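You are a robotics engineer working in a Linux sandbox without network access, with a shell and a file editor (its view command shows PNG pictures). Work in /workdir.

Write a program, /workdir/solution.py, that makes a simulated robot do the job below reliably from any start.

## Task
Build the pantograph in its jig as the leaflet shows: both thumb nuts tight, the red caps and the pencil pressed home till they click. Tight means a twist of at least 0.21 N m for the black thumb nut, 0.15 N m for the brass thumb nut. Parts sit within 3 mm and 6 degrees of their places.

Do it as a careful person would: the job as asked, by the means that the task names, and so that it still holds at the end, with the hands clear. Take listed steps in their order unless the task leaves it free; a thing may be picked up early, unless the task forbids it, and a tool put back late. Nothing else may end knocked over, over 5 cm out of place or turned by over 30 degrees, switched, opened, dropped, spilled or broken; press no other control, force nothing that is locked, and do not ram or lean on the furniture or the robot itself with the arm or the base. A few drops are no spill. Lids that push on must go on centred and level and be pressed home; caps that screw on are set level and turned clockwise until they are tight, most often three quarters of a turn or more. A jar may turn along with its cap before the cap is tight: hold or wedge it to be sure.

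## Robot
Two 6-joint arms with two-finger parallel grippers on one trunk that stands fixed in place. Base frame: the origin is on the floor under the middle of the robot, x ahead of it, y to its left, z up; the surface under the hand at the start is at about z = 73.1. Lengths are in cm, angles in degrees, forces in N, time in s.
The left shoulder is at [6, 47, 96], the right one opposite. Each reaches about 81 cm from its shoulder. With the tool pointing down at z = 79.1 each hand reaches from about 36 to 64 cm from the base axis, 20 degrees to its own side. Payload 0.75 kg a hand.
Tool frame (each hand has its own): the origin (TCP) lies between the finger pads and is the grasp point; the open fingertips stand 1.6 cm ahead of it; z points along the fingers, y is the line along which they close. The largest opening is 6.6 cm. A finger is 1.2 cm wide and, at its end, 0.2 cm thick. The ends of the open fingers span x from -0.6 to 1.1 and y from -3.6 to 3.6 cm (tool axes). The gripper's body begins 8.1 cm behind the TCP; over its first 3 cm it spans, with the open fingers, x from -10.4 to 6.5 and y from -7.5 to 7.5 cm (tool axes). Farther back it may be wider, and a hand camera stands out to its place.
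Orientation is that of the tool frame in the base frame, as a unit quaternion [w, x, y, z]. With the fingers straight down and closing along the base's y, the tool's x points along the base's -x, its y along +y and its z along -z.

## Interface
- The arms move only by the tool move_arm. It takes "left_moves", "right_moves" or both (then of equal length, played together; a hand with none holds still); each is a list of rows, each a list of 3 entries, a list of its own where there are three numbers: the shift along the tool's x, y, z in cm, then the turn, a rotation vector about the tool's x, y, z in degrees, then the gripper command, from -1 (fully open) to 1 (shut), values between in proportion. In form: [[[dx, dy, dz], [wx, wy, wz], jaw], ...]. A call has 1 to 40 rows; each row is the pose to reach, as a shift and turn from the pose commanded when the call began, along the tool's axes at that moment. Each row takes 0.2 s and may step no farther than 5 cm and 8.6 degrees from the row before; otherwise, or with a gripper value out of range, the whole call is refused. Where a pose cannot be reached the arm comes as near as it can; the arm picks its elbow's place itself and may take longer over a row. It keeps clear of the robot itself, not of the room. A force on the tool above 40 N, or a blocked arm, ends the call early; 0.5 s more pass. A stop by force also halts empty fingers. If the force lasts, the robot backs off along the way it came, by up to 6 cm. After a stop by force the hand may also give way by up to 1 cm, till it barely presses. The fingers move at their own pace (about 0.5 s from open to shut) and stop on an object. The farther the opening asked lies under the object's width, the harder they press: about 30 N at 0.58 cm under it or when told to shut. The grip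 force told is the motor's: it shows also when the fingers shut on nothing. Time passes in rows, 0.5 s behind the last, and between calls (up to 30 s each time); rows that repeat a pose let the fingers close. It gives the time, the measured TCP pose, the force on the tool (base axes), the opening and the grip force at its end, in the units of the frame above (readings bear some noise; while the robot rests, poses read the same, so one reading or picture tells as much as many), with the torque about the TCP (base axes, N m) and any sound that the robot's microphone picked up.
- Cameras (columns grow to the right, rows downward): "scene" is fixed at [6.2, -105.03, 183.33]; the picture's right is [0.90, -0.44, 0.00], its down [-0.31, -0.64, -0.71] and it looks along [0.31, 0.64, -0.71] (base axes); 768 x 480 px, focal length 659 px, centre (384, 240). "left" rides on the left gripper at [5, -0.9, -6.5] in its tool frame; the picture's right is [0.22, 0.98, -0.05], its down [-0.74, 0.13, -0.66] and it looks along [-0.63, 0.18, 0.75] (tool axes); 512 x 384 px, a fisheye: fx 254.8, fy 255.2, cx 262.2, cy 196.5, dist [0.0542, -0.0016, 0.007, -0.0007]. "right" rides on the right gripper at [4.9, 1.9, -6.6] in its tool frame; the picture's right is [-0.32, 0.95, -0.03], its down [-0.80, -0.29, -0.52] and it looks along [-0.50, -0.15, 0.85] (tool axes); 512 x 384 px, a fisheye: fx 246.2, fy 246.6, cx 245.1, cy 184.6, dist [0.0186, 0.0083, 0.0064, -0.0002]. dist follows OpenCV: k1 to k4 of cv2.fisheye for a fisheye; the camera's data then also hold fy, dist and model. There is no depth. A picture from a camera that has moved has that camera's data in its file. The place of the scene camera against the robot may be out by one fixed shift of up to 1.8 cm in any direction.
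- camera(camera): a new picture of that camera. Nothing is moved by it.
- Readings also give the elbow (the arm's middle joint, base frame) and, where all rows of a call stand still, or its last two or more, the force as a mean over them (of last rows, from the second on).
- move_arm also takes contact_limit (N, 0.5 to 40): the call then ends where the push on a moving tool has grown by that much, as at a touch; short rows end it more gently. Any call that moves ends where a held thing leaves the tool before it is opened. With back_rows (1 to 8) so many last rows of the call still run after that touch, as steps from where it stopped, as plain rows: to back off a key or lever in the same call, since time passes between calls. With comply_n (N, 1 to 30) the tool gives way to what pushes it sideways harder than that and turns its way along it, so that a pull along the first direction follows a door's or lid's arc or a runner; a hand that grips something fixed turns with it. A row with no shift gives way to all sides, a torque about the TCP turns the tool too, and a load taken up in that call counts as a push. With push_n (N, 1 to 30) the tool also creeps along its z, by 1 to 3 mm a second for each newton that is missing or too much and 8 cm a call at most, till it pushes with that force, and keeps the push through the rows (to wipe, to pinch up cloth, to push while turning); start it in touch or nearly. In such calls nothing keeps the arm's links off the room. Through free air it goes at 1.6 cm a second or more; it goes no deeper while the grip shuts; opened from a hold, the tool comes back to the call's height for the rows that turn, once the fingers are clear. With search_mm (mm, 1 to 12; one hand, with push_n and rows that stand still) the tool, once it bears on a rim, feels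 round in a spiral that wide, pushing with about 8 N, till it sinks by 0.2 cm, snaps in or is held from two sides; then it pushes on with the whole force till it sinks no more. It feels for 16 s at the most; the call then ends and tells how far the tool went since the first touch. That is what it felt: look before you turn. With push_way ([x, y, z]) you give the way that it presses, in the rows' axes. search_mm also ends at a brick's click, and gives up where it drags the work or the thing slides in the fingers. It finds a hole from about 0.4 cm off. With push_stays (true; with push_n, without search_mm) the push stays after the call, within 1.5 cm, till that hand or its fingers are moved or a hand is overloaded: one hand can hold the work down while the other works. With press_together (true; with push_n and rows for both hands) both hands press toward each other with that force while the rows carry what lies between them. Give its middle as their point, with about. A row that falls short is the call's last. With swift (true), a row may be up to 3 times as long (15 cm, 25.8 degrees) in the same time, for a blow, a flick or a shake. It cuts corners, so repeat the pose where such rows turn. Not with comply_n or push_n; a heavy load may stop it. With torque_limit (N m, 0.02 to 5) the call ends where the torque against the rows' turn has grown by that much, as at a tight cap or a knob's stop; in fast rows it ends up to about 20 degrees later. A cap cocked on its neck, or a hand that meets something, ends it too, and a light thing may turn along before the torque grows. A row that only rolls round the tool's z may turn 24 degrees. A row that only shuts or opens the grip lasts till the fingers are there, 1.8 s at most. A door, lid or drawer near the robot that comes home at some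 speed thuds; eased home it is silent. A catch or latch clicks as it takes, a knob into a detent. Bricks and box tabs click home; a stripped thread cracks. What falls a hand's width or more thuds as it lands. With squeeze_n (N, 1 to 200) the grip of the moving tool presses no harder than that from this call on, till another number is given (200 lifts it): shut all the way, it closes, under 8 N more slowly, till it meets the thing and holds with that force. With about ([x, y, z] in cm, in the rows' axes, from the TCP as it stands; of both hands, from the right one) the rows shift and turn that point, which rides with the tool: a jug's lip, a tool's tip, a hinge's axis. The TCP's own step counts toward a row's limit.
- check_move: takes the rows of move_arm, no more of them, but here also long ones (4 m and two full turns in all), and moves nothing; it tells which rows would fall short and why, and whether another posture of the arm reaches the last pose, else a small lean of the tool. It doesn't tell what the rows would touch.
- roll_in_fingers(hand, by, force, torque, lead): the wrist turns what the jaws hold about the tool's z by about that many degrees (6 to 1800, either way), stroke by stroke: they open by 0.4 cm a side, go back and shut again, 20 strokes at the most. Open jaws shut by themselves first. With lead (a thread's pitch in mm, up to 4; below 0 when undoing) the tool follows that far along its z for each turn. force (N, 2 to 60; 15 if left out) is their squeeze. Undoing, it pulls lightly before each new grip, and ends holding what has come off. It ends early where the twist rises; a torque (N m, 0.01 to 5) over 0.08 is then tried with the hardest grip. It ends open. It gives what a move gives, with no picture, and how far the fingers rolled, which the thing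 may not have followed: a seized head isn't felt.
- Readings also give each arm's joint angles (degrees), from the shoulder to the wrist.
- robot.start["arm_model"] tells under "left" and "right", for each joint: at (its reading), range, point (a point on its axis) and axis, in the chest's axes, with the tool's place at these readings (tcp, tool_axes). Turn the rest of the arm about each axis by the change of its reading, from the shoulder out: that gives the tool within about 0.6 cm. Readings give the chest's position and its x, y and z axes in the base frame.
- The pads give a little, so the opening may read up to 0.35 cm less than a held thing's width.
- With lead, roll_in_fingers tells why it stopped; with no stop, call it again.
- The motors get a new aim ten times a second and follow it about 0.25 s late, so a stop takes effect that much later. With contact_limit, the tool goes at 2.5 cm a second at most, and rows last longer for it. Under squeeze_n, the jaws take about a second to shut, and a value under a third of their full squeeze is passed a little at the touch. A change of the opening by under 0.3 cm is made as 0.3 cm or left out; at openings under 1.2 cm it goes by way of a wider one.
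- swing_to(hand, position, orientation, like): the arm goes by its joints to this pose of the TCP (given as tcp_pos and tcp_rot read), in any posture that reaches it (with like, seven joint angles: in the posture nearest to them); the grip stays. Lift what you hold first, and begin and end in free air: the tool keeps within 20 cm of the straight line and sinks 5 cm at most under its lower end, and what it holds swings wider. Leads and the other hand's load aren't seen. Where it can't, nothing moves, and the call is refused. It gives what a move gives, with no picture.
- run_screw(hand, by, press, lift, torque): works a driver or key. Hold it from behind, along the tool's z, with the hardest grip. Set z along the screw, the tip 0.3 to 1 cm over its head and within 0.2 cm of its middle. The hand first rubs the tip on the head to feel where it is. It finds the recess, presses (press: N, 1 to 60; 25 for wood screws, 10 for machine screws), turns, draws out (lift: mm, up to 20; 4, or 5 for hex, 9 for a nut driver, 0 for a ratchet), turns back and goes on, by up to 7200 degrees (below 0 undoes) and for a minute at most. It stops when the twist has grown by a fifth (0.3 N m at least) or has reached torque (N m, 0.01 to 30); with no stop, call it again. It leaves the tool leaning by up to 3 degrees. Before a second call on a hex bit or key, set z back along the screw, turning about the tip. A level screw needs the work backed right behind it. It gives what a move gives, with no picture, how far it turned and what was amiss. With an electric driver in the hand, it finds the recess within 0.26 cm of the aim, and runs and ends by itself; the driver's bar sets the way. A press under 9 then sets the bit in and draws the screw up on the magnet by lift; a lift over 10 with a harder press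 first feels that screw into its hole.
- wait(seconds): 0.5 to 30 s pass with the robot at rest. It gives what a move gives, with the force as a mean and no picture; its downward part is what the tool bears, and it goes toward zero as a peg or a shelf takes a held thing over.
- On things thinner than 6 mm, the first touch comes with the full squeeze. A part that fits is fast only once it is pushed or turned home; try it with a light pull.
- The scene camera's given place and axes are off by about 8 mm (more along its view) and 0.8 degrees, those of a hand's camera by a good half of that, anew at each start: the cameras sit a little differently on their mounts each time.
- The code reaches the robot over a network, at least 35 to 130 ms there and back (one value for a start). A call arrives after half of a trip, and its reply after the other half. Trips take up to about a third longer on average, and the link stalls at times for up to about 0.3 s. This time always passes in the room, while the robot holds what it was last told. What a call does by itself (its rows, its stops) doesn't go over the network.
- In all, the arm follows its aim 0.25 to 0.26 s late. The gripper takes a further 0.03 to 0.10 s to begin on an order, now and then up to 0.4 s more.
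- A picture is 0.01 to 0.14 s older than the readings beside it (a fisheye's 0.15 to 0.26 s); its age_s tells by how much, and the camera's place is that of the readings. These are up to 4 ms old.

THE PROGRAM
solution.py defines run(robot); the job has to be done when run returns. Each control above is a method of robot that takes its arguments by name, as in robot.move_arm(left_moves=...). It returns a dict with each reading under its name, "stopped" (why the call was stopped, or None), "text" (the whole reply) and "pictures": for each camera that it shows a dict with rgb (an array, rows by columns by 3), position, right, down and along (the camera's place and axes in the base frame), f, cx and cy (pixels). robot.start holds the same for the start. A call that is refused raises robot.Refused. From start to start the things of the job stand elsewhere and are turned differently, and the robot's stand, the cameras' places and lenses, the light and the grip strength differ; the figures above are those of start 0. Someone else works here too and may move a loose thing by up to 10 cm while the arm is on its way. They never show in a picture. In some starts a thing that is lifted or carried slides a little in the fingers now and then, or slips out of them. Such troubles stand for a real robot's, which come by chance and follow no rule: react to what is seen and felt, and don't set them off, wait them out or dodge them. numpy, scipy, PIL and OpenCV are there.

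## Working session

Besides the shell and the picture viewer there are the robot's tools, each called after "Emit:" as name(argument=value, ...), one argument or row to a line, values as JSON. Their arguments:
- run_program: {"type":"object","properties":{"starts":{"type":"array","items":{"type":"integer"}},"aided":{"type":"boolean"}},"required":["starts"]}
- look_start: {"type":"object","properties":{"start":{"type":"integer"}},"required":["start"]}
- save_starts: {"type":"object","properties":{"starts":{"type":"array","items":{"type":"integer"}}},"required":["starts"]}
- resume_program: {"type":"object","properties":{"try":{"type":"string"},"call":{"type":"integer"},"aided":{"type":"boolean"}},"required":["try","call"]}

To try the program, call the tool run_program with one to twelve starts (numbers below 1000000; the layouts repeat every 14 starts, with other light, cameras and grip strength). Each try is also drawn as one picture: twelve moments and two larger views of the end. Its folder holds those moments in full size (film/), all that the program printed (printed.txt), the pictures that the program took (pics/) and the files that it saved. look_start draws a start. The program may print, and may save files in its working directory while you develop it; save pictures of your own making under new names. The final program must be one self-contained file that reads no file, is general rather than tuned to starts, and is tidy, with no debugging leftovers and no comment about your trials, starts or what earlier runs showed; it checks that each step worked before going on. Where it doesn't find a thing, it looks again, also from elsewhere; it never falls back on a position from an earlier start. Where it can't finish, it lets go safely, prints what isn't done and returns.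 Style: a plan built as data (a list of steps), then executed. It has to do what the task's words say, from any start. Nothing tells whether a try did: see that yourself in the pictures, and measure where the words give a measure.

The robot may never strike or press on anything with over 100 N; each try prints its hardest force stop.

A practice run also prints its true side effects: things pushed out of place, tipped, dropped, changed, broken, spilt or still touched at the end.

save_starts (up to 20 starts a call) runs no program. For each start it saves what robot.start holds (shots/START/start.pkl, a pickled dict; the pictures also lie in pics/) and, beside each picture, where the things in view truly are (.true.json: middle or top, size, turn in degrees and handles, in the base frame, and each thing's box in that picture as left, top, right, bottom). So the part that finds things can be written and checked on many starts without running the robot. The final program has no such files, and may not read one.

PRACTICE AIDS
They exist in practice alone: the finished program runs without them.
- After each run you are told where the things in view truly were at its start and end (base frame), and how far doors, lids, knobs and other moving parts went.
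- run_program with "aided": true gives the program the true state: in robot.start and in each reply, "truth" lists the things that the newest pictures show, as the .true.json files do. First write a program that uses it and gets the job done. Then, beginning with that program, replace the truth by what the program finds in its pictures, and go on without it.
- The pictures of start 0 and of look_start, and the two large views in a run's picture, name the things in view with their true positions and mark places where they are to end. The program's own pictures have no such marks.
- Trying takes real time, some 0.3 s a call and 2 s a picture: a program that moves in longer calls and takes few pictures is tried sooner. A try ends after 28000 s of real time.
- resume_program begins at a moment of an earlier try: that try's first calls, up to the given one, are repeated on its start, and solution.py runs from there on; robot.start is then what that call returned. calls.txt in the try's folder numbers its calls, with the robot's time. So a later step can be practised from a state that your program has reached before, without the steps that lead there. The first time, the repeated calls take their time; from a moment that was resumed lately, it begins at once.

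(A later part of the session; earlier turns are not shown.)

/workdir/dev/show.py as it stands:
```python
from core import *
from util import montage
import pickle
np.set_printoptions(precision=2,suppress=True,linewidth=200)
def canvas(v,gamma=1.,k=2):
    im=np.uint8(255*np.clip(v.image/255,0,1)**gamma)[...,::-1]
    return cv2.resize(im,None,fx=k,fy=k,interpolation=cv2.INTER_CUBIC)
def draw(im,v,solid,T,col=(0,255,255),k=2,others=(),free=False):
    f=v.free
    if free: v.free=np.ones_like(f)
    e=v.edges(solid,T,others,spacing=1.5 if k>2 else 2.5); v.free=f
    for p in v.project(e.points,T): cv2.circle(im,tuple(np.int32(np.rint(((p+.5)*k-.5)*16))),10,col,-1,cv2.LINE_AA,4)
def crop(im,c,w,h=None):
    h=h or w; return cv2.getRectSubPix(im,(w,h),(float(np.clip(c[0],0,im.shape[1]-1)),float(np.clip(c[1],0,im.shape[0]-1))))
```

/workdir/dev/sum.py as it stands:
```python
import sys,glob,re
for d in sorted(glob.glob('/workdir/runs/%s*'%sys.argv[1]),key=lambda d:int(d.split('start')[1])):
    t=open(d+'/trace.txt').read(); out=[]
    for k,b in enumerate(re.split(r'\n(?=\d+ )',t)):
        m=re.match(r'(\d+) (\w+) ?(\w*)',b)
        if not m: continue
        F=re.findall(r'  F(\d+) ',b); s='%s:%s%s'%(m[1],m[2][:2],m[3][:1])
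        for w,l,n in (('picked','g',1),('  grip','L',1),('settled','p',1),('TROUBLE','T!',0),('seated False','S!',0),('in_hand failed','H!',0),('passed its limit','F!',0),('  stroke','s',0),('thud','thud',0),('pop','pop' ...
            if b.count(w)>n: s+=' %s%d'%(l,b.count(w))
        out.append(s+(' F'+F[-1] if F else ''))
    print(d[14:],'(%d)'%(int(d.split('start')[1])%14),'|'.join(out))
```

```bash
cd /workdir && python3 dev/sum.py 049; grep -E "threaded|perched|rides" runs/049*/trace.txt
```

```text
049_start2 (2) 76:anb g2|110:trp|132:pip g2|208:pip g2|245:pip|265:anb g2 L2 T!1|308:shb|332:shb g2|367:peb g3 S!1|430:rec T!6
049_start5 (5) 76:anb g2|107:trp|134:pip g2|207:pip|230:pip|252:anb p2|274:shb|299:shb g2|337:peb g7 T!4 S!3 thud3 slip2|567:rec
049_start16 (2) 77:anb g2 T!1|121:trp L2|146:pip g2|226:pip g2|260:pip|279:anb g2 L2 T!1|323:shb|346:shb g2|380:peb g3 S!1|445:rec T!6
049_start19 (5) 78:anb g2|113:trp|133:pip g2|211:pip|232:pip|251:anb|278:shb|301:shb g2|335:peb g3|394:rec T!6
runs/049_start16/trace.txt:  threaded True [-0. 0.02 2.54] TRUE [-0.06 0.61 1.71] 2
runs/049_start16/trace.txt:  perched [-0.02 -0.02 0.]
runs/049_start16/trace.txt:  rides False 0.11 [-0.01 0.04 -0.06]
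runs/049_start19/trace.txt:  threaded True [0.03 -0.05 2.75] TRUE [-0.21 0.25 1.73] 0
runs/049_start19/trace.txt:  perched [-0.01 0.01 0.16]
runs/049_start19/trace.txt:  rides True 0.70 [0. 0.02 -0.04]
runs/049_start2/trace.txt:  threaded True [-0.16 -0.18 2.42] TRUE [-0.18 0.46 1.74] 2
runs/049_start2/trace.txt:  perched [0.01 0.03 0.09]
runs/049_start2/trace.txt:  rides False 0.11 [-0.01 0.02 -0.23]
runs/049_start5/trace.txt:  threaded True [0.03 -0.07 2.61] TRUE [-0.22 0.25 1.6] 0
runs/049_start5/trace.txt:  perched [-0.09 -0.01 0.03]
runs/049_start5/trace.txt:  rides False 0.14 [-0.03 0.08 0.24]
runs/049_start5/trace.txt:  perched [-0.04 0.01 0.1]
runs/049_start5/trace.txt:  rides False 0.15 [0.05 -0.03 0.12]
```

```bash
cd /workdir
cat dev/logs.py | head -30; for s in 2 5; do awk '/pencil bar \[/{f=1} /red cap \[/{f=0} f' runs/049_start$s/trace.txt | cut -c1-170| grep -v -E "settled|pecked|lower"; done; awk '/anchor bar \[/{f=1} /short bar \[/{f=0} f' runs/049_start2/trace.txt | cut -c1-150 | head -8
```

```text
from show import *
import glob,json,time,sys
class Tap:
    def __setstate__(s,d): pass
class Unp(pickle.Unpickler):
    def find_class(s,m,n): return globals()[n] if n in globals() and not m.startswith(('numpy','scipy','builtins')) else super().find_class(m,n)
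class Stub:
    def camera(s,**k): return s.r
def load(run,name='cell.pkl'):
    d=glob.glob('/workdir/runs/'+run)[-1]
    n,c=Unp(open(d+'/'+name,'rb')).load(); return n,c,pickle.load(open(d+'/log.pkl','rb'))
def view_at(c,L,i):
    j=max(j for j in range(i) if L[j][0]!='camera' and isinstance(L[j][2],dict) and 'left_tcp_pos' in L[j][2])
    for a in c.arms: a.note(L[j][2])
    c.robot=Stub(); c.robot.r=L[i][2]
    return c.picture(c.arms[L[i][1]['camera']=='right'])
def views(c,L,n,side): return [view_at(c,L,i) for i in range(n+1,len(L)) if L[i][0]=='camera' and L[i][1]['camera']==side]
def ortho(v,T,xs,ys,res=20):
    g=np.stack(np.meshgrid(np.arange(*xs,1/res),np.arange(*ys,1/res)[::-1],[0.]),-1)[:,:,0]
    return np.uint8(np.clip(cv2.remap(v.image,np.float32(v.project(g.reshape(-1,3),T)).reshape(*g.shape[:2],2),None,cv2.INTER_CUBIC),0,255))[...,::-1].copy()
367 pencil bar ['apex', 'pencil']
  picked left w 1.78/1.86 m 0.90 lean 9 [0.03 0. 0.35] [-0.02 0. 0.4]
  picked right w 1.44/1.55 m 0.77 lean 20 [0.12 0.04 0.86] [0.06 0.02 0.91]
  perched [0.01 0.03 0.09]
  picked right w 1.78/1.86 m 0.84 lean 20 [0.03 -0. 0.38] [0.04 -0. 0.4]
  rides False 0.11 [-0.01 0.02 -0.23]
  grip [0.03 0.02 0.01 -0.02 -0.08 -0.13] m 0.79 [36.1 61.5 40.4 2.1 62. -6.8] 0
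  seated True 0.80 311 [-0.06 -0.11 0.03 -0.17 -0.01 -0.31]
  seated False 0.37 69 [0. 0. 0.1 0. 0. 0.]
337 pencil bar ['apex', 'pencil']
  picked left w 1.85/1.92 m 0.87 lean 0 [0.24 -0. 0.34] [-0. 0. 0.42]
  [348] move_arm: stopped in row 19 (left hand): the held thing left the tool; the commanded pose is now the measured one []
  TROUBLE ['apex', 'pencil'] the pencil bar slipped from the fingers
  picked right w 1.51/1.60 m 0.80 lean 45 [0.03 0.01 0.87] [0.08 -0.11 0.98]
  perched [-0.09 -0.01 0.03]
  picked right w 1.85/1.92 m 0.86 lean 15 [-0.03 0. 0.45] [0.03 0. 0.41]
  [393] move_arm: None ['heard: thud, thud, thud']
  rides False 0.14 [-0.03 0.08 0.24]
  [397] move_arm: stopped in row 6 (right hand): the held thing left the tool; the commanded pose is now the measured one []
  TROUBLE ['apex', 'pencil'] the pencil bar slipped from the fingers
  seated False 0.15 473 [0. 0. 0.1 0. 0. 0.]
  TROUBLE ['apex', 'pencil'] the fingers missed the pencil bar
  seated False 0.18 472 [0. 0. 0.1 0. 0. 0.]
  picked right w 1.84/1.92 m 0.71 lean 29 [-0.03 0. 0.35] [-0.06 0. 0.4]
  picked right w 1.51/1.60 m 0.76 lean 5 [0.01 0. 0.35] [0.05 0.01 0.34]
  TROUBLE ['apex', 'pencil'] the pencil bar is not where it was
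  picked right w 1.51/1.60 m 0.74 lean 0 [0.18 0.02 0.68] [0. 0. 0.34]
  perched [-0.04 0.01 0.1]
  picked right w 1.85/1.92 m 0.87 lean 14 [-0.1 0. 0.19] [-0.03 0. 0.19]
  rides False 0.15 [0.05 -0.03 0.12]
  grip [-0. -0.02 0.01 0.02 -0.16 -0.14] m 0.74 [35.2 60.4 40.4 2.1 65.7 -7.6] 0
  seated True 0.79 285 [-0.06 0.09 0.02 0.02 0.05 -0.44]
  seated False 0.16 84 [0. 0. 0.1 0. 0. 0.]
265 anchor bar ['anchor', 'apex']
  picked left w 1.78/1.86 m 0.91 lean 44 [0.08 0. 0.23] [0.08 -0. 0.21]
  grip [0.12 0.06 0.07 -0.19 9.47 -0.29] m 0.76 [-36.7 49.7 66.1 -0.9 36. -176.9] 0
  TROUBLE ['anchor', 'apex'] the anchor bar cannot reach its place as it is held
  picked left w 1.78/1.86 m 0.86 lean 20 [-0.02 -0. 0.41] [-0.04 -0. 0.4]
  grip [-0.1 -0.04 0.06 -0.01 -0.14 0.03] m 0.79 [-36.9 59.3 43.9 -0. 60. 1.5] 0
  settled [-0.07 -0.02 0.46] [0. 2.9 -0.1] [-9. 1. -3.]
  pecked [-0.06 -0.07 -0.12] [-0.1 2.3 -0.1] [14. -1. -2.]
```

```bash
cd /workdir && wc -l src/* && cat src/87_reach.py && cat src/90_plan.py
```

```text
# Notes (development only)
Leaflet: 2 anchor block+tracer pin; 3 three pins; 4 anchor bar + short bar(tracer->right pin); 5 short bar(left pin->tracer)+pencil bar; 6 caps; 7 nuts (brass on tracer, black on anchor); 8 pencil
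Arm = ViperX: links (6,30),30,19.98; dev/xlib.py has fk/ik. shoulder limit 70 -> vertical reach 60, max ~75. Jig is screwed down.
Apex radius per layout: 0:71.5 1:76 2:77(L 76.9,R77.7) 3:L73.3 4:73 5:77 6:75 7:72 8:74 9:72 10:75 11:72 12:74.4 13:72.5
Overhead posture is BLOCKED (arm near body at q1<-93.5): not usable. Far apex ideas: tilted pin insertion, fingertip grips, press via held nut.
    23 src/00_head.py
   132 src/10_geometry.py
   261 src/20_solids.py
   267 src/30_vision.py
   232 src/40_arm.py
   134 src/50_rig.py
   336 src/60_cell.py
   100 src/70_planner.py
   129 src/80_handling.py
   136 src/82_fitting.py
   125 src/85_fasten.py
    99 src/87_reach.py
   105 src/90_plan.py
  2079 total


# ------------------------------------------------- beyond the fingers' reach

# A pin slides freely in a bar's hole, so it has to rest on something all the way.  Tipped, it rides up
# the socket's rim on its foot.  Each stage: the bar's lean, how much less the pin leans, and how far
# its foot is short of the place and above the plate.
TIP_OVER = [(15, 14, 0, 0), (40, 15, 0, .3), (65, 15, 0, .55)]
CLIMB_IN = [(65, 15, 3, .55), (65, 15, 1.65, .55), (65, 15, .9, 1.4), (65, 15, .25, 1.45),
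            (50, 0, -.15, .95), (35, 0, -.15, .8), (20, 0, -.1, .6), (0, 0, 0, .45),
            (0, 0, -.7, .45), (0, 0, .6, .45), (0, 0, 0, .45)]


class Reacher(Fastener):
    """Works at an apex that the fingers do not reach, with other parts of the kit as tools."""

    def sight_pair(self, arm, thing, across, anew=True):
        """Fits both the held part and a thing next to it to the same views; returns whether both show."""
        views = self.witness(arm, min(thing, arm.held, key=lambda part: part.solid.radius), anew)
        thing.slack = resting(across, .003)
        return self.in_hand(arm, views) and self.confirm(views, thing, .45)

    def wield(self, arm, eye, T, stages):
        """Leads a pin, whose stem is in the hole at `eye` of the held bar, through the stages."""
        for lean, play, short, high in stages:
            foot = arm.grip @ eye @ turn(2, 30) @ pose(-2.3 * self.scale * turn(0, -play)[:3, 2])
            spot = pose(T[:3, 3]) @ turn(2, bearing((arm.tool @ foot)[:3, 0]))
            arm.creep(spot @ pose(np.array([0, -short, high]) * self.scale) @ turn(0, lean), foot, .15, Z)
            print("   wield", lean, (arm.tool @ foot - T)[:3, 3] @ spot[:3, :3], arm.q[1:].round(), tell(self, "pivot pin", T))  #D

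    def thread(self, arm, eye, pin, heading):
        """Lowers the hole at `eye` of the held bar over a standing pin."""
        def over(high):
            return pose(pin.T[:3, 3] + high * self.scale * Z, arm.outward(pin.T)) @ turn(2, heading)

        for look in range(4):
            self.hover(arm, over(3.7), arm.grip @ eye, 1.7)
            if self.sight_pair(arm, pin, .15):
                arm.settle(over(4.4), arm.grip @ eye, .06, .2)
                for high in 3.5, 2.6:
                    arm.creep(over(high), arm.grip @ eye, pace=.1)
                seen = self.sight_pair(arm, pin, .15, anew=False)
                print("   threaded", seen, (arm.held.T @ eye - pin.T)[:3, 3], tell(self, "pivot pin", pin.T))  #D
                if seen and length((arm.held.T @ eye - over(2.6))[:3, 3] / (.3, .3, .7)) < 1:
                    return
        pin.astray = True
        raise Failed(f"the {arm.held.name} does not go over the {pin.name}")

    def lead_in(self, step, pin, place):
        """Stands the pin on the plate, and leads it from there into its socket with a short bar."""
        left, right = self.arms
        bar, eye = self.spare("short bar", place), pose(np.array([PITCH / 2, 0, BAR / 2]) * self.scale)
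        stand = Goal(pose(-7 * right.outward(place)[:, 0]) @ place)
        if pin.astray or tilt(pin.T) > 10 or length((pin.T - stand.T)[:3, 3]) > 1.5:
            self.set_down(self.fetch(pin, [stand]), [stand])
        if bar.astray:
            self.refind(bar)
        over = pose(place[:3, 3] + 3 * Z, left.outward(place))
        self.take_hold(bar, [left], over @ np.array([turn(2, 30), turn(0, 30) @ turn(2, -30)]) @ inv(eye))
        home = Goal(bar.T)
        if left.grip[2, 0] < 0:
            left.grip = left.grip @ turn(2, 180)
        left.withdraw()
        self.thread(left, eye, pin, 26)
        self.park(right)
        self.wield(left, eye, pin.T, TIP_OVER)
        pin.T, pin.astray = place, True
        self.wield(left, eye, place, CLIMB_IN)
        left.creep(raised(bar.T @ eye, 3), left.grip @ eye, pace=.2)
        self.set_down(left, [home])
        self.inspect(pin, place, anew=True)

    def put_with_cap(self, step, bar, place):
        """Puts the top bar on with a cap standing over its hole, so that the pin comes up into the cap."""
        perch = pose(np.array([-PITCH, 0, BAR]) * self.scale)
        cap, goals = self.spare("red cap", place), self.goals(step, place)
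        hop = self.last_hop(bar, goals)
        arm = self.fetch(cap, [Goal(bar.T @ perch)])
        spin = inv(bar.T) @ self.placing(arm, [Goal(bar.T @ perch)]).T
        self.hover(arm, bar.T @ spin, arm.grip, 1.2)
        bar.astray = not self.sight_pair(arm, bar, .1)
        if bar.astray:
            raise Failed(f"the {bar.name} is not where it was")
        arm.settle(raised(bar.T @ spin, .08), arm.grip, .04, .08, tries=8)
        print("   perched", (cap.T - bar.T @ spin)[:3, 3])  #D
        self.let_go(arm)
        arm.withdraw()
        arm = self.lift(bar, hop)
        cap.T = None
        self.hover(arm, place, arm.grip, step.entry + 2.5)
        cap.T = bar.T @ perch
        seen = self.sight_pair(arm, cap, .15)
        print("   rides", seen, "%.2f" % cap.match, (cap.T - bar.T @ perch)[:3, 3])  #D
        cap.T = None
        self.insert(arm, step, place)
        self.inspect(cap, place @ perch, anew=True)

    def prod_cap(self, cap, T):
        raise Failed("not yet")


# -------------------------------------------------------------------- the job

# The leaflet's steps: the part, the stations under its ends, and its height over the plate; how much
# higher it first meets what it goes into or onto; how much higher it rests till it is made fast; what
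# makes it fast, and what puts it in place.
Step = namedtuple("Step", "part stations height entry proud fasten put", defaults=(0, None, Fitter.put))
PLAN = [
    Step("anchor block", ["anchor"], 0, .62),
    Step("tracer pin", ["tracer"], 0, .6),
    Step("pivot pin", ["apex"], 0, .845),
    Step("pivot pin", ["left"], 0, .845),
    Step("pivot pin", ["right"], 0, .845),
    Step("anchor bar", ["anchor", "apex"], DECK, 2.26),
    Step("short bar", ["tracer", "right"], DECK, 2.26),
    Step("short bar", ["tracer", "left"], DECK + BAR, 1.64),
    Step("pencil bar", ["apex", "pencil"], DECK + BAR, 1.64),
    Step("red cap", ["apex"], DECK + 2 * BAR, 1.03, .15, Fastener.press_cap),
    Step("red cap", ["left"], DECK + 2 * BAR, 1.03, .15, Fastener.press_cap),
    Step("red cap", ["right"], DECK + 2 * BAR, 1.03, .15, Fastener.press_cap),
    Step("brass thumb nut", ["tracer"], DECK + 2 * BAR, .86, .7, Fastener.screw),
    Step("black thumb nut", ["anchor"], DECK + BAR, 1., .84, Fastener.screw),
    Step("pencil", ["pencil"], .12, 3.98, .12, Fastener.press_pencil),
]
# What is done differently where the apex lies too far off for the fingers, by the step's index.
FAR_APEX = {2: dict(put=Reacher.lead_in), 8: dict(put=Reacher.put_with_cap), 9: dict(fasten=Reacher.prod_cap)}


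class Builder(Reacher):
    """Carries out the steps."""

    def plan(self):
        """The steps as they suit the place of the jig."""
        top = apply(self.jig.T, np.append(STATIONS["apex"], 3.5) * self.scale)
        spans = []
        for arm in self.arms:
            stretched = np.r_[bearing(top - SHOULDER[arm.side]), HIGHEST[1] + arm.offsets[1], 0, 0, 0, 0]
            spans.append(length(top - links(arm.side, stretched)[1][:3, 3]))
        print("   spans", np.array(spans) - FOREARM - HAND)  #D
        changes = FAR_APEX if min(spans) > FOREARM + HAND + 1.4 else {}
        return [step._replace(**changes.get(k, {})) for k, step in enumerate(PLAN)]

    def place_of(self, step):
        ends = np.array([STATIONS[name] for name in step.stations])
        heading = bearing(ends[1] - ends[0]) if len(ends) > 1 else 90
        return self.jig.T @ pose(np.append(ends.mean(0), step.height) * self.scale) @ turn(2, heading)

    def attempt(self, step, part):
        """One go at a step, from whatever state the part is in; returns whether the step is done."""
        goal, proud = self.place_of(step), step.proud * self.scale
        begun = raised(goal, proud + .6 * (part.name in TIGHT))
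        self.recover()
        if part.setbacks and length(part.middle - apply(goal, part.solid.middle)) < 5:
            self.inspect(part, goal if part.fast else raised(goal, proud), anew=True)
        if not part.fast and not self.sits(part, begun):
            step.put(self, step, part, goal)
        if step.fasten and not part.fast and self.sits(part, begun):
            part.fast = step.fasten(self, part, goal)
            self.inspect(part, goal)
        return self.sits(part, goal) and (part.fast or not step.fasten)

    def carry_out(self, step):
        """Tries a step till it is seen to be done."""
        part = self.spare(step.part, self.place_of(step))
        for arm in self.arms:
            arm.heard = ""
        for part.setbacks in range(6):
            try:
                part.built, trouble = self.attempt(step, part), f"the {part.name} does not sit as it should"
            except (Failed, self.robot.Refused) as failure:
                trouble = str(failure)
            if part.built:
                return
            print("   TROUBLE", step.stations, trouble)  #D
        raise Failed(trouble)

    def retire(self):
        """Empties the hands and takes them clear of the work."""
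        for arm in sorted(self.arms, key=lambda arm: not arm.held) * 2:
            try:
                self.recover()
                self.park(arm)
            except (Failed, self.robot.Refused) as trouble:
                print("Clearing the hands:", trouble)
                if arm.held:
                    self.let_go(arm)


def run(robot):
    builder, steps = Builder(robot), list(PLAN)
    try:
        builder.calibrate()
        builder.survey()
        steps = builder.plan()
        while steps:
            print(checkpoint(builder), steps[0].part, steps[0].stations)  #D
            builder.carry_out(steps[0])
            steps.pop(0)
        print(checkpoint(builder), "end")  #D
        print("The pantograph is built.")
    except (Failed, robot.Refused) as trouble:
        print("Stopped:", trouble)
        print("Not done:", ", ".join(f"{step.part} at {'-'.join(step.stations)}" for step in steps))
    builder.retire()
```

```bash
cd /workdir && cat src/00_head.py src/10_geometry.py src/40_arm.py
```

```text
"""Builds the pantograph in its jig.

The jig doubles as a calibration target: a few hand-camera pictures of it give
each arm's joint offsets and camera mount.  From then on every part is found,
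and followed in the fingers, by fitting the edges of a small solid model to the
pictures.  PLAN lists the leaflet's steps; each one is carried out and checked.

Lengths are in cm and joint angles in degrees; poses are 4 x 4 matrices.
"""
import itertools
from collections import namedtuple

import cv2
import numpy as np
from scipy.optimize import least_squares
from scipy.spatial import ConvexHull, cKDTree
from scipy.spatial.transform import Rotation


class Failed(Exception):
    """A step, or a part of one, did not work."""


# ---------------------------------------------------------------- geometry

X, Y, Z = np.eye(3)


def pose(place=(0, 0, 0), axes=np.eye(3)):
    place, axes = np.asarray(place, float), np.asarray(axes)
    T = np.zeros(np.broadcast_shapes(place.shape[:-1], axes.shape[:-2]) + (4, 4))
    T[..., :3, :3], T[..., :3, 3], T[..., 3, 3] = axes, place, 1
    return T


def turn(axis, degrees):
    """The pose(s) turned about coordinate axis 0, 1 or 2."""
    a = np.radians(degrees)
    T = np.broadcast_to(np.eye(4), np.shape(a) + (4, 4)).copy()
    i, j = (axis + 1) % 3, (axis + 2) % 3
    T[..., i, i] = T[..., j, j] = np.cos(a)
    T[..., j, i], T[..., i, j] = np.sin(a), -np.sin(a)
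    return T


def inv(T):
    R = np.swapaxes(T[..., :3, :3], -1, -2)
    return pose(-(R @ T[..., :3, 3:])[..., 0], R)


def apply(T, points):
    points = np.asarray(points, float)
    if points.ndim == 1:
        return T[..., :3, :3] @ points + T[..., :3, 3]
    return points @ np.swapaxes(T[..., :3, :3], -1, -2) + T[..., None, :3, 3]


def length(v):
    return np.linalg.norm(v, axis=-1)


def unit(v):
    return v / np.maximum(length(v), 1e-12)[..., None]


def nudge(T, step):
    """T shifted by step[:3] and turned about its own origin by step[3:] (radians)."""
    step = np.asarray(step, float)
    return pose(T[:3, 3] + step[:3], cv2.Rodrigues(step[3:])[0] @ T[:3, :3])


def difference(A, B):
    """The step that nudges B to A."""
    spin = Rotation.from_matrix(A[:3, :3] @ B[:3, :3].T).as_rotvec()
    return np.r_[A[:3, 3] - B[:3, 3], spin]


def raised(T, by):
    return pose(np.multiply.outer(by, Z)) @ T


def bearing(v):
    return np.degrees(np.arctan2(v[..., 1], v[..., 0]))


def tilt(T):
    return np.degrees(np.arccos(np.clip(T[..., 2, 2], -1, 1)))


def wrap(angle, period=360):
    return (angle + period / 2) % period - period / 2


# -------------------------------------------------------------- kinematics

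SHOULDER = {"left": np.array([6, 47, 96.]), "right": np.array([6, -47, 96.])}
JOINT_SIGN = {"left": np.array([-1, 1, 1, -1, 1, -1.]), "right": np.ones(6)}
JOINT_AXIS = (2, 1, 1, 2, 1, 2)
LINKS = pose([(0, 0, 0), (6, 0, 30), (0, 0, 20), (0, 0, 10), (0, 0, 7), (0, 0, 12.96)])
UPPER_ARM, FOREARM, HAND = np.hypot(6, 30), 30., 19.96
CRANK = np.degrees(np.arctan2(6, 30))
LOWEST = np.array([-175, -85, 2, -175, -105, -175.])
HIGHEST = np.array([175, 70, 178, 175, 126, 175.])


def links(side, q):
    """The frames at the far ends of the six links; the last is the tool's."""
    T, frames = pose(SHOULDER[side]), []
    for j, axis in enumerate(JOINT_AXIS):
        T = T @ turn(axis, q[..., j]) @ LINKS[j]
        frames.append(T)
    return frames


def forward(side, q):
    return links(side, np.asarray(q, float))[-1]


def jacobian(side, q, point=None):
    """The step (see nudge) of a point that rides on the tool, per degree of each joint."""
    frames = links(side, q)
    point = frames[-1][:3, 3] if point is None else point
    axes = np.array([T[:3, axis] for T, axis in zip(frames, JOINT_AXIS)])
    hubs = np.array([SHOULDER[side]] + [T[:3, 3] for T in frames[:-1]])
    return np.radians(np.c_[np.cross(axes, point - hubs), axes].T)


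def inverse(side, T):
    """Joint angles for the tool pose(s), elbow up; NaN where the arm is too short."""
    wrist = T[..., :3, 3] - HAND * T[..., :3, 2] - SHOULDER[side]
    span = length(wrist)
    with np.errstate(invalid="ignore"):
        at_shoulder = np.arccos((UPPER_ARM**2 + span**2 - FOREARM**2) / (2 * UPPER_ARM * span))
        at_elbow = np.arccos((UPPER_ARM**2 + FOREARM**2 - span**2) / (2 * UPPER_ARM * FOREARM))
    q0 = bearing(wrist)
    q1 = np.degrees(np.arccos(wrist[..., 2] / span) - at_shoulder) - CRANK
    q2 = 180 - np.degrees(at_elbow) + CRANK
    rest = turn(1, -q1 - q2) @ turn(2, -q0) @ T
    q3 = wrap(bearing(rest[..., :3, 2]), 180)
    rest = turn(2, -q3) @ rest
    q4 = np.degrees(np.arctan2(rest[..., 0, 2], rest[..., 2, 2]))
    q5 = np.degrees(np.arctan2(rest[..., 1, 0], rest[..., 1, 1]))
    return np.stack([q0, q1, q2, q3, q4, q5], -1)


def read_joints(side, reply):
    """The joint readings, made finer by the reading of the tool's pose."""
    q = np.delete(reply[side + "_joint angles"], 2) * JOINT_SIGN[side]
    axes = Rotation.from_quat(np.roll(reply[side + "_tcp_rot"], -1)).as_matrix()
    gap = difference(pose(reply[side + "_tcp_pos"], axes), forward(side, q))
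    weight = np.repeat([1 / .008, 1 / .0006], 3)
    J = jacobian(side, q) * weight[:, None]
    return q + np.linalg.solve(J.T @ J + np.eye(6) / .03**2, J.T @ (gap * weight))


# -------------------------------------------------------------------- arms

OPEN = 6.6
PARKED = np.array([0, -25, 115, 0, 75, 0.])
DROOP = np.array([0, 0, .26, 0, .1, 0])          # reading less aim, in the middle of the friction
FRICTION = np.array([.11, 0, .5, .1, .3, .12])
STIFFNESS = np.array([.75, 3.1, 4.5, 1.36, 2, .18])    # N m per degree


def solve(side, q, T, grip=np.eye(4), hinge=None):
    """Joint angles near q that bring `grip`, a frame on the tool, as near as can be to T.

    With a `hinge` the shoulder keeps still, and the tool turns about that axis to make up for it.
    """
    start, q = q, np.array(q, float)
    weight, drag = np.diag([1, 1, 1, 6, 6, 6.]), np.array([.003, .003, .003, .015, .003, .003])**2
    if hinge is not None:
        weight[3:, 3:] -= 5.2 * np.outer(hinge, hinge)
        drag[1] = 900
    for _ in range(8):
        now = forward(side, q) @ grip
        J, gap = weight @ jacobian(side, q, now[:3, 3]), weight @ difference(T, now)
        step = np.linalg.solve(J.T @ J + np.diag(drag + .004 * length(gap[:3])),
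                               J.T @ gap + drag * (start - q))
        q += step
        if np.abs(step).max() < .01:
            break
    return q


class Arm:
    """One arm.  Joint angles are the true ones, that is, readings plus calibrated offsets."""

    def __init__(self, robot, side):
        self.robot, self.side = robot, side
        self.offsets = np.zeros(6)
        self.base = np.eye(4)            # from the arm's own frame to the common one
        self.sag = {-1: 3.4, 1: .3}      # the shoulder's lag when it lifts and when it lowers
        self.trim = np.zeros(6)
        self.opening = OPEN
        self.held, self.grip = None, np.eye(4)
        self.heard = ""
        self.note(robot.start)
        self.aim, self.adrift = self.reading, True
        picture = robot.start["pictures"][side]
        axes = Rotation.from_matrix(np.array([picture[k] for k in ("right", "down", "along")]).T)
        self.mount = inv(self.tool) @ pose(picture["position"], axes.as_matrix())
        self.white = None

    def note(self, reply):
        self.reply, self.reading = reply, read_joints(self.side, reply)
        self.width, self.force = reply[self.side + "_grip_width"], np.array(reply[self.side + "_force"])
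        self.heard += "".join(line for line in reply["text"].splitlines() if line.startswith("heard"))
        if self.held:
            self.held.T = self.tool @ self.grip

    @property
    def q(self):
        return self.reading + self.offsets

    @property
    def tool(self):
        return self.tool_at(self.q)

    @property
    def twist(self):
        """The torque with which the hand turns clockwise about its own axis."""
        return -np.dot(self.reply[self.side + "_ft_torque"], forward(self.side, self.reading)[:3, 2])

    def tool_at(self, q):
        return self.base @ forward(self.side, q)

    def joints_for(self, T):
        return inverse(self.side, inv(self.base) @ T)

    def near(self, q, T, **how):
        return solve(self.side, q, inv(self.base) @ T, **how)

    def outward(self, T):
        """Level axes with x from the shoulder towards T."""
        return turn(2, bearing(T[:3, 3] - SHOULDER[self.side]))[:3, :3]

    def reaches(self, q):
        readings = q - self.offsets
        return ((readings > LOWEST + 3) & (readings < HIGHEST - (3, 0, 3, 3, 3, 3))).all(-1)

    def bodies(self, q, width):
        """The solids of the arm's far end, fingers first, with their poses at the joint angles."""
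        frames = links(self.side, q)
        tool = self.base @ frames[5]
        jaws = [pose(sign * Y * width / 2, np.diag([1, sign, 1])) for sign in (1, -1)]
        return [(FINGER, tool @ jaw) for jaw in jaws] + [(PALM, tool), (LOWER_ARM, self.base @ frames[3])]

    def shift(self, q, by):
        """Joint angles from q on that move the tool along a straight line."""
        T, path, count = self.tool_at(q), [q], int(np.ceil(length(by) / 2))
        for k in range(count):
            path.append(self.near(path[-1], pose(by * ((k + 1) / count)**1.3) @ T))
        return path

    def load(self, q):
        """The weight's moment about the shoulder; about 1 at the jig."""
        frames = links(self.side, q)
        out = [length(frames[k][..., :2, 3] - SHOULDER[self.side][:2]) for k in (1, 3, 5)]
        return np.maximum(.3, (.45 * out[0] + .41 * out[1] + .14 * out[2]) / 43.5)

    def swing(self, aim):
        """Aims at joint readings outright, which also tells exactly what the command is."""
        T = forward(self.side, aim)
        self.note(self.robot.swing_to(
            hand=self.side, position=T[:3, 3].tolist(),
            orientation=np.roll(Rotation.from_matrix(T[:3, :3]).as_quat(), 1).tolist(),
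            like=np.insert(aim * JOINT_SIGN[self.side], 2, 0).tolist()))
        self.aim, self.adrift = aim, False

    def play(self, aims, **options):
        """Sends joint aims as rows; returns False if the robot stopped the call."""
        rows, aims = [self.aim], list(np.clip(aims, LOWEST, HIGHEST - .05))
        while aims:
            step = difference(forward(self.side, aims[0]), forward(self.side, rows[-1]))
            count = int(max(length(step[:3]) / 4.8, length(step[3:]) / .14)) + 1
            if count > 1:
                aims[:1] = np.linspace(rows[-1], aims[0], count + 1)[1:]
            else:
                rows.append(aims.pop(0))
        for first in range(1, len(rows), 40):
            batch = np.array(rows[first:first + 40])
            steps = inv(forward(self.side, self.aim)) @ forward(self.side, batch)
            spins = Rotation.from_matrix(steps[:, :3, :3]).as_rotvec(degrees=True)
            jaw = float(np.clip(1 - 2 * self.opening / OPEN, -1, 1))
            moves = [[step[:3, 3].tolist(), spin.tolist(), jaw] for step, spin in zip(steps, spins)]
            self.note(self.robot.move_arm(**{self.side + "_moves": moves}, **options))
            self.aim = batch[-1]
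            self.adrift |= "out of reach" in self.reply["text"]
            if self.reply["stopped"] or "measured one" in self.reply["text"]:
                self.aim, self.adrift = self.reading, True
                if self.held and "left the tool" in self.reply["text"]:
                    part, self.held = self.held, None
                    part.astray = True
                    raise Failed(f"the {part.name} slipped from the fingers")
                return False
        return True

    def follow(self, path, rest=0, learn=True, **options):
        """Moves along joint angles, one to a row, aiming past them by the joints' friction."""
        path = np.array([self.q, *path])
        moves = np.diff(path, axis=0)
        ways, way = [], np.zeros(6)
        for move in [moves[0], *moves]:
            way = np.clip(way + move / (.3 * FRICTION + .02), -1, 1)
            ways.append(way)
        ways, load = np.array(ways), self.load(path)
        lag = DROOP - FRICTION * ways
        lag[:, 1] = load * np.interp(ways[:, 1], (-1, 1), (self.sag[-1], self.sag[1]))
        aims = path - self.offsets - lag + self.trim
        if abs(aims[0, 1] - self.aim[1]) < .5 or len(path) == 2:
            aims = aims[1:]
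        done = self.play([*aims] + [aims[-1]] * rest, **options)
        if done and learn and abs(way[1]) == 1 and abs(path[-1, 1] - path[max(0, len(path) - 5), 1]) > 1:
            sag = (self.reading[1] - self.aim[1]) / load[-1]
            self.sag[way[1]] += np.clip(.3 * (sag - self.sag[way[1]]), -.3, .3)
        return done

    def glide(self, q, rest=0):
        self.trim[:] = 0
        return self.follow(between(self.q, q), rest)

    def creep(self, T, grip, pace=.4, hinge=None):
        """Takes `grip` straight to T while its friction holds the shoulder; returns the aimed angles."""
        start, path = self.tool @ grip, [self.q]
        hinge = turn(2, self.q[0])[:3, 1] if hinge is None else hinge
        gap = difference(T, start)
        count = int(max(length(gap[:3]), 4 * length(gap[3:])) / pace) + 1
        for k in range(count):
            path.append(self.near(path[-1], nudge(start, gap * (k + 1) / count), grip=grip, hinge=hinge))
        self.follow(path[1:])
        return path[-1]

    def settle(self, T, grip, across, upright=.12, tries=6, points=np.zeros((1, 3)), hinge=None):
        """Creeps through free air till the points of `grip` are that near to their places."""
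        for _ in range(tries):
            miss = self.creep(T, grip, hinge=hinge) - self.q
            self.trim += np.clip(.35 * miss, -.15, .15) * (1, 0, 1, 1, 1, 1)
            gaps = apply(self.tool @ grip, points) - apply(T, points)
            if length(gaps[:, :2]).max() < across and abs(gaps[:, 2].mean()) < upright:
                return True
        return False

    def bear(self, path, down, outs=0, **options):
        """Presses `grip`, which is in touch, down with about that force (and outwards with `outs`) along a path."""
        T = forward(self.side, path[0]) @ self.grip
        forces = np.outer(outs, self.outward(T)[:, 0]) - down * Z
        torques = forces @ np.degrees(jacobian(self.side, path[0], T[:3, 3])[:3]) / 100
        lag = DROOP - FRICTION * (0, 0, 1, 0, 0, 0)
        lag[1] = self.load(path[0]) * (.65 * self.sag[1] + .35 * self.sag[-1])
        return self.play(path - self.offsets - lag + self.trim + torques / STIFFNESS, **options)

    def ease(self):
        """Stops bearing down."""
        if not self.adrift:
            self.follow([self.q], rest=1)

    def withdraw(self):
        self.creep(raised(self.tool, 2.5), np.eye(4))

    def arc(self, T, grip, pace):
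        """Joint angles that turn `grip` about the vertical through T, as far as a still shoulder allows."""
        heading, path, leans = bearing((self.tool @ grip)[:3, 0]), [self.q], [90]
        while True:
            q = self.near(path[-1], pose(T[:3, 3]) @ turn(2, heading + pace * len(path)), grip=grip,
                          hinge=self.hinge(path[-1], grip))
            leans.append(tilt(self.tool_at(q) @ grip))
            if abs(q[5]) > max(166, abs(path[-1][5])) or leans[-1] > max(4, leans[-2]):
                return path[1:] or path
            path.append(q)

    def hinge(self, q, grip):
        """The axis about which the tool gives as it turns `grip`; a leaning tool rocks on its pads."""
        return (forward(self.side, q) if tilt(grip) < 177 else turn(2, q[0]))[:3, 1]

    def fingers(self, opening, **options):
        self.opening = opening
        self.play([self.aim] * 2, **options)


def between(a, b):
    """Joint angles from after a up to b, in steps that make an easy pace."""
    span = np.abs(b - a)
    count = int(max(span[:3].max() / 3, span[3:5].max() / 6, span[5] / 7.5)) + 1
    return np.linspace(a, b, count + 1)[1:]
```

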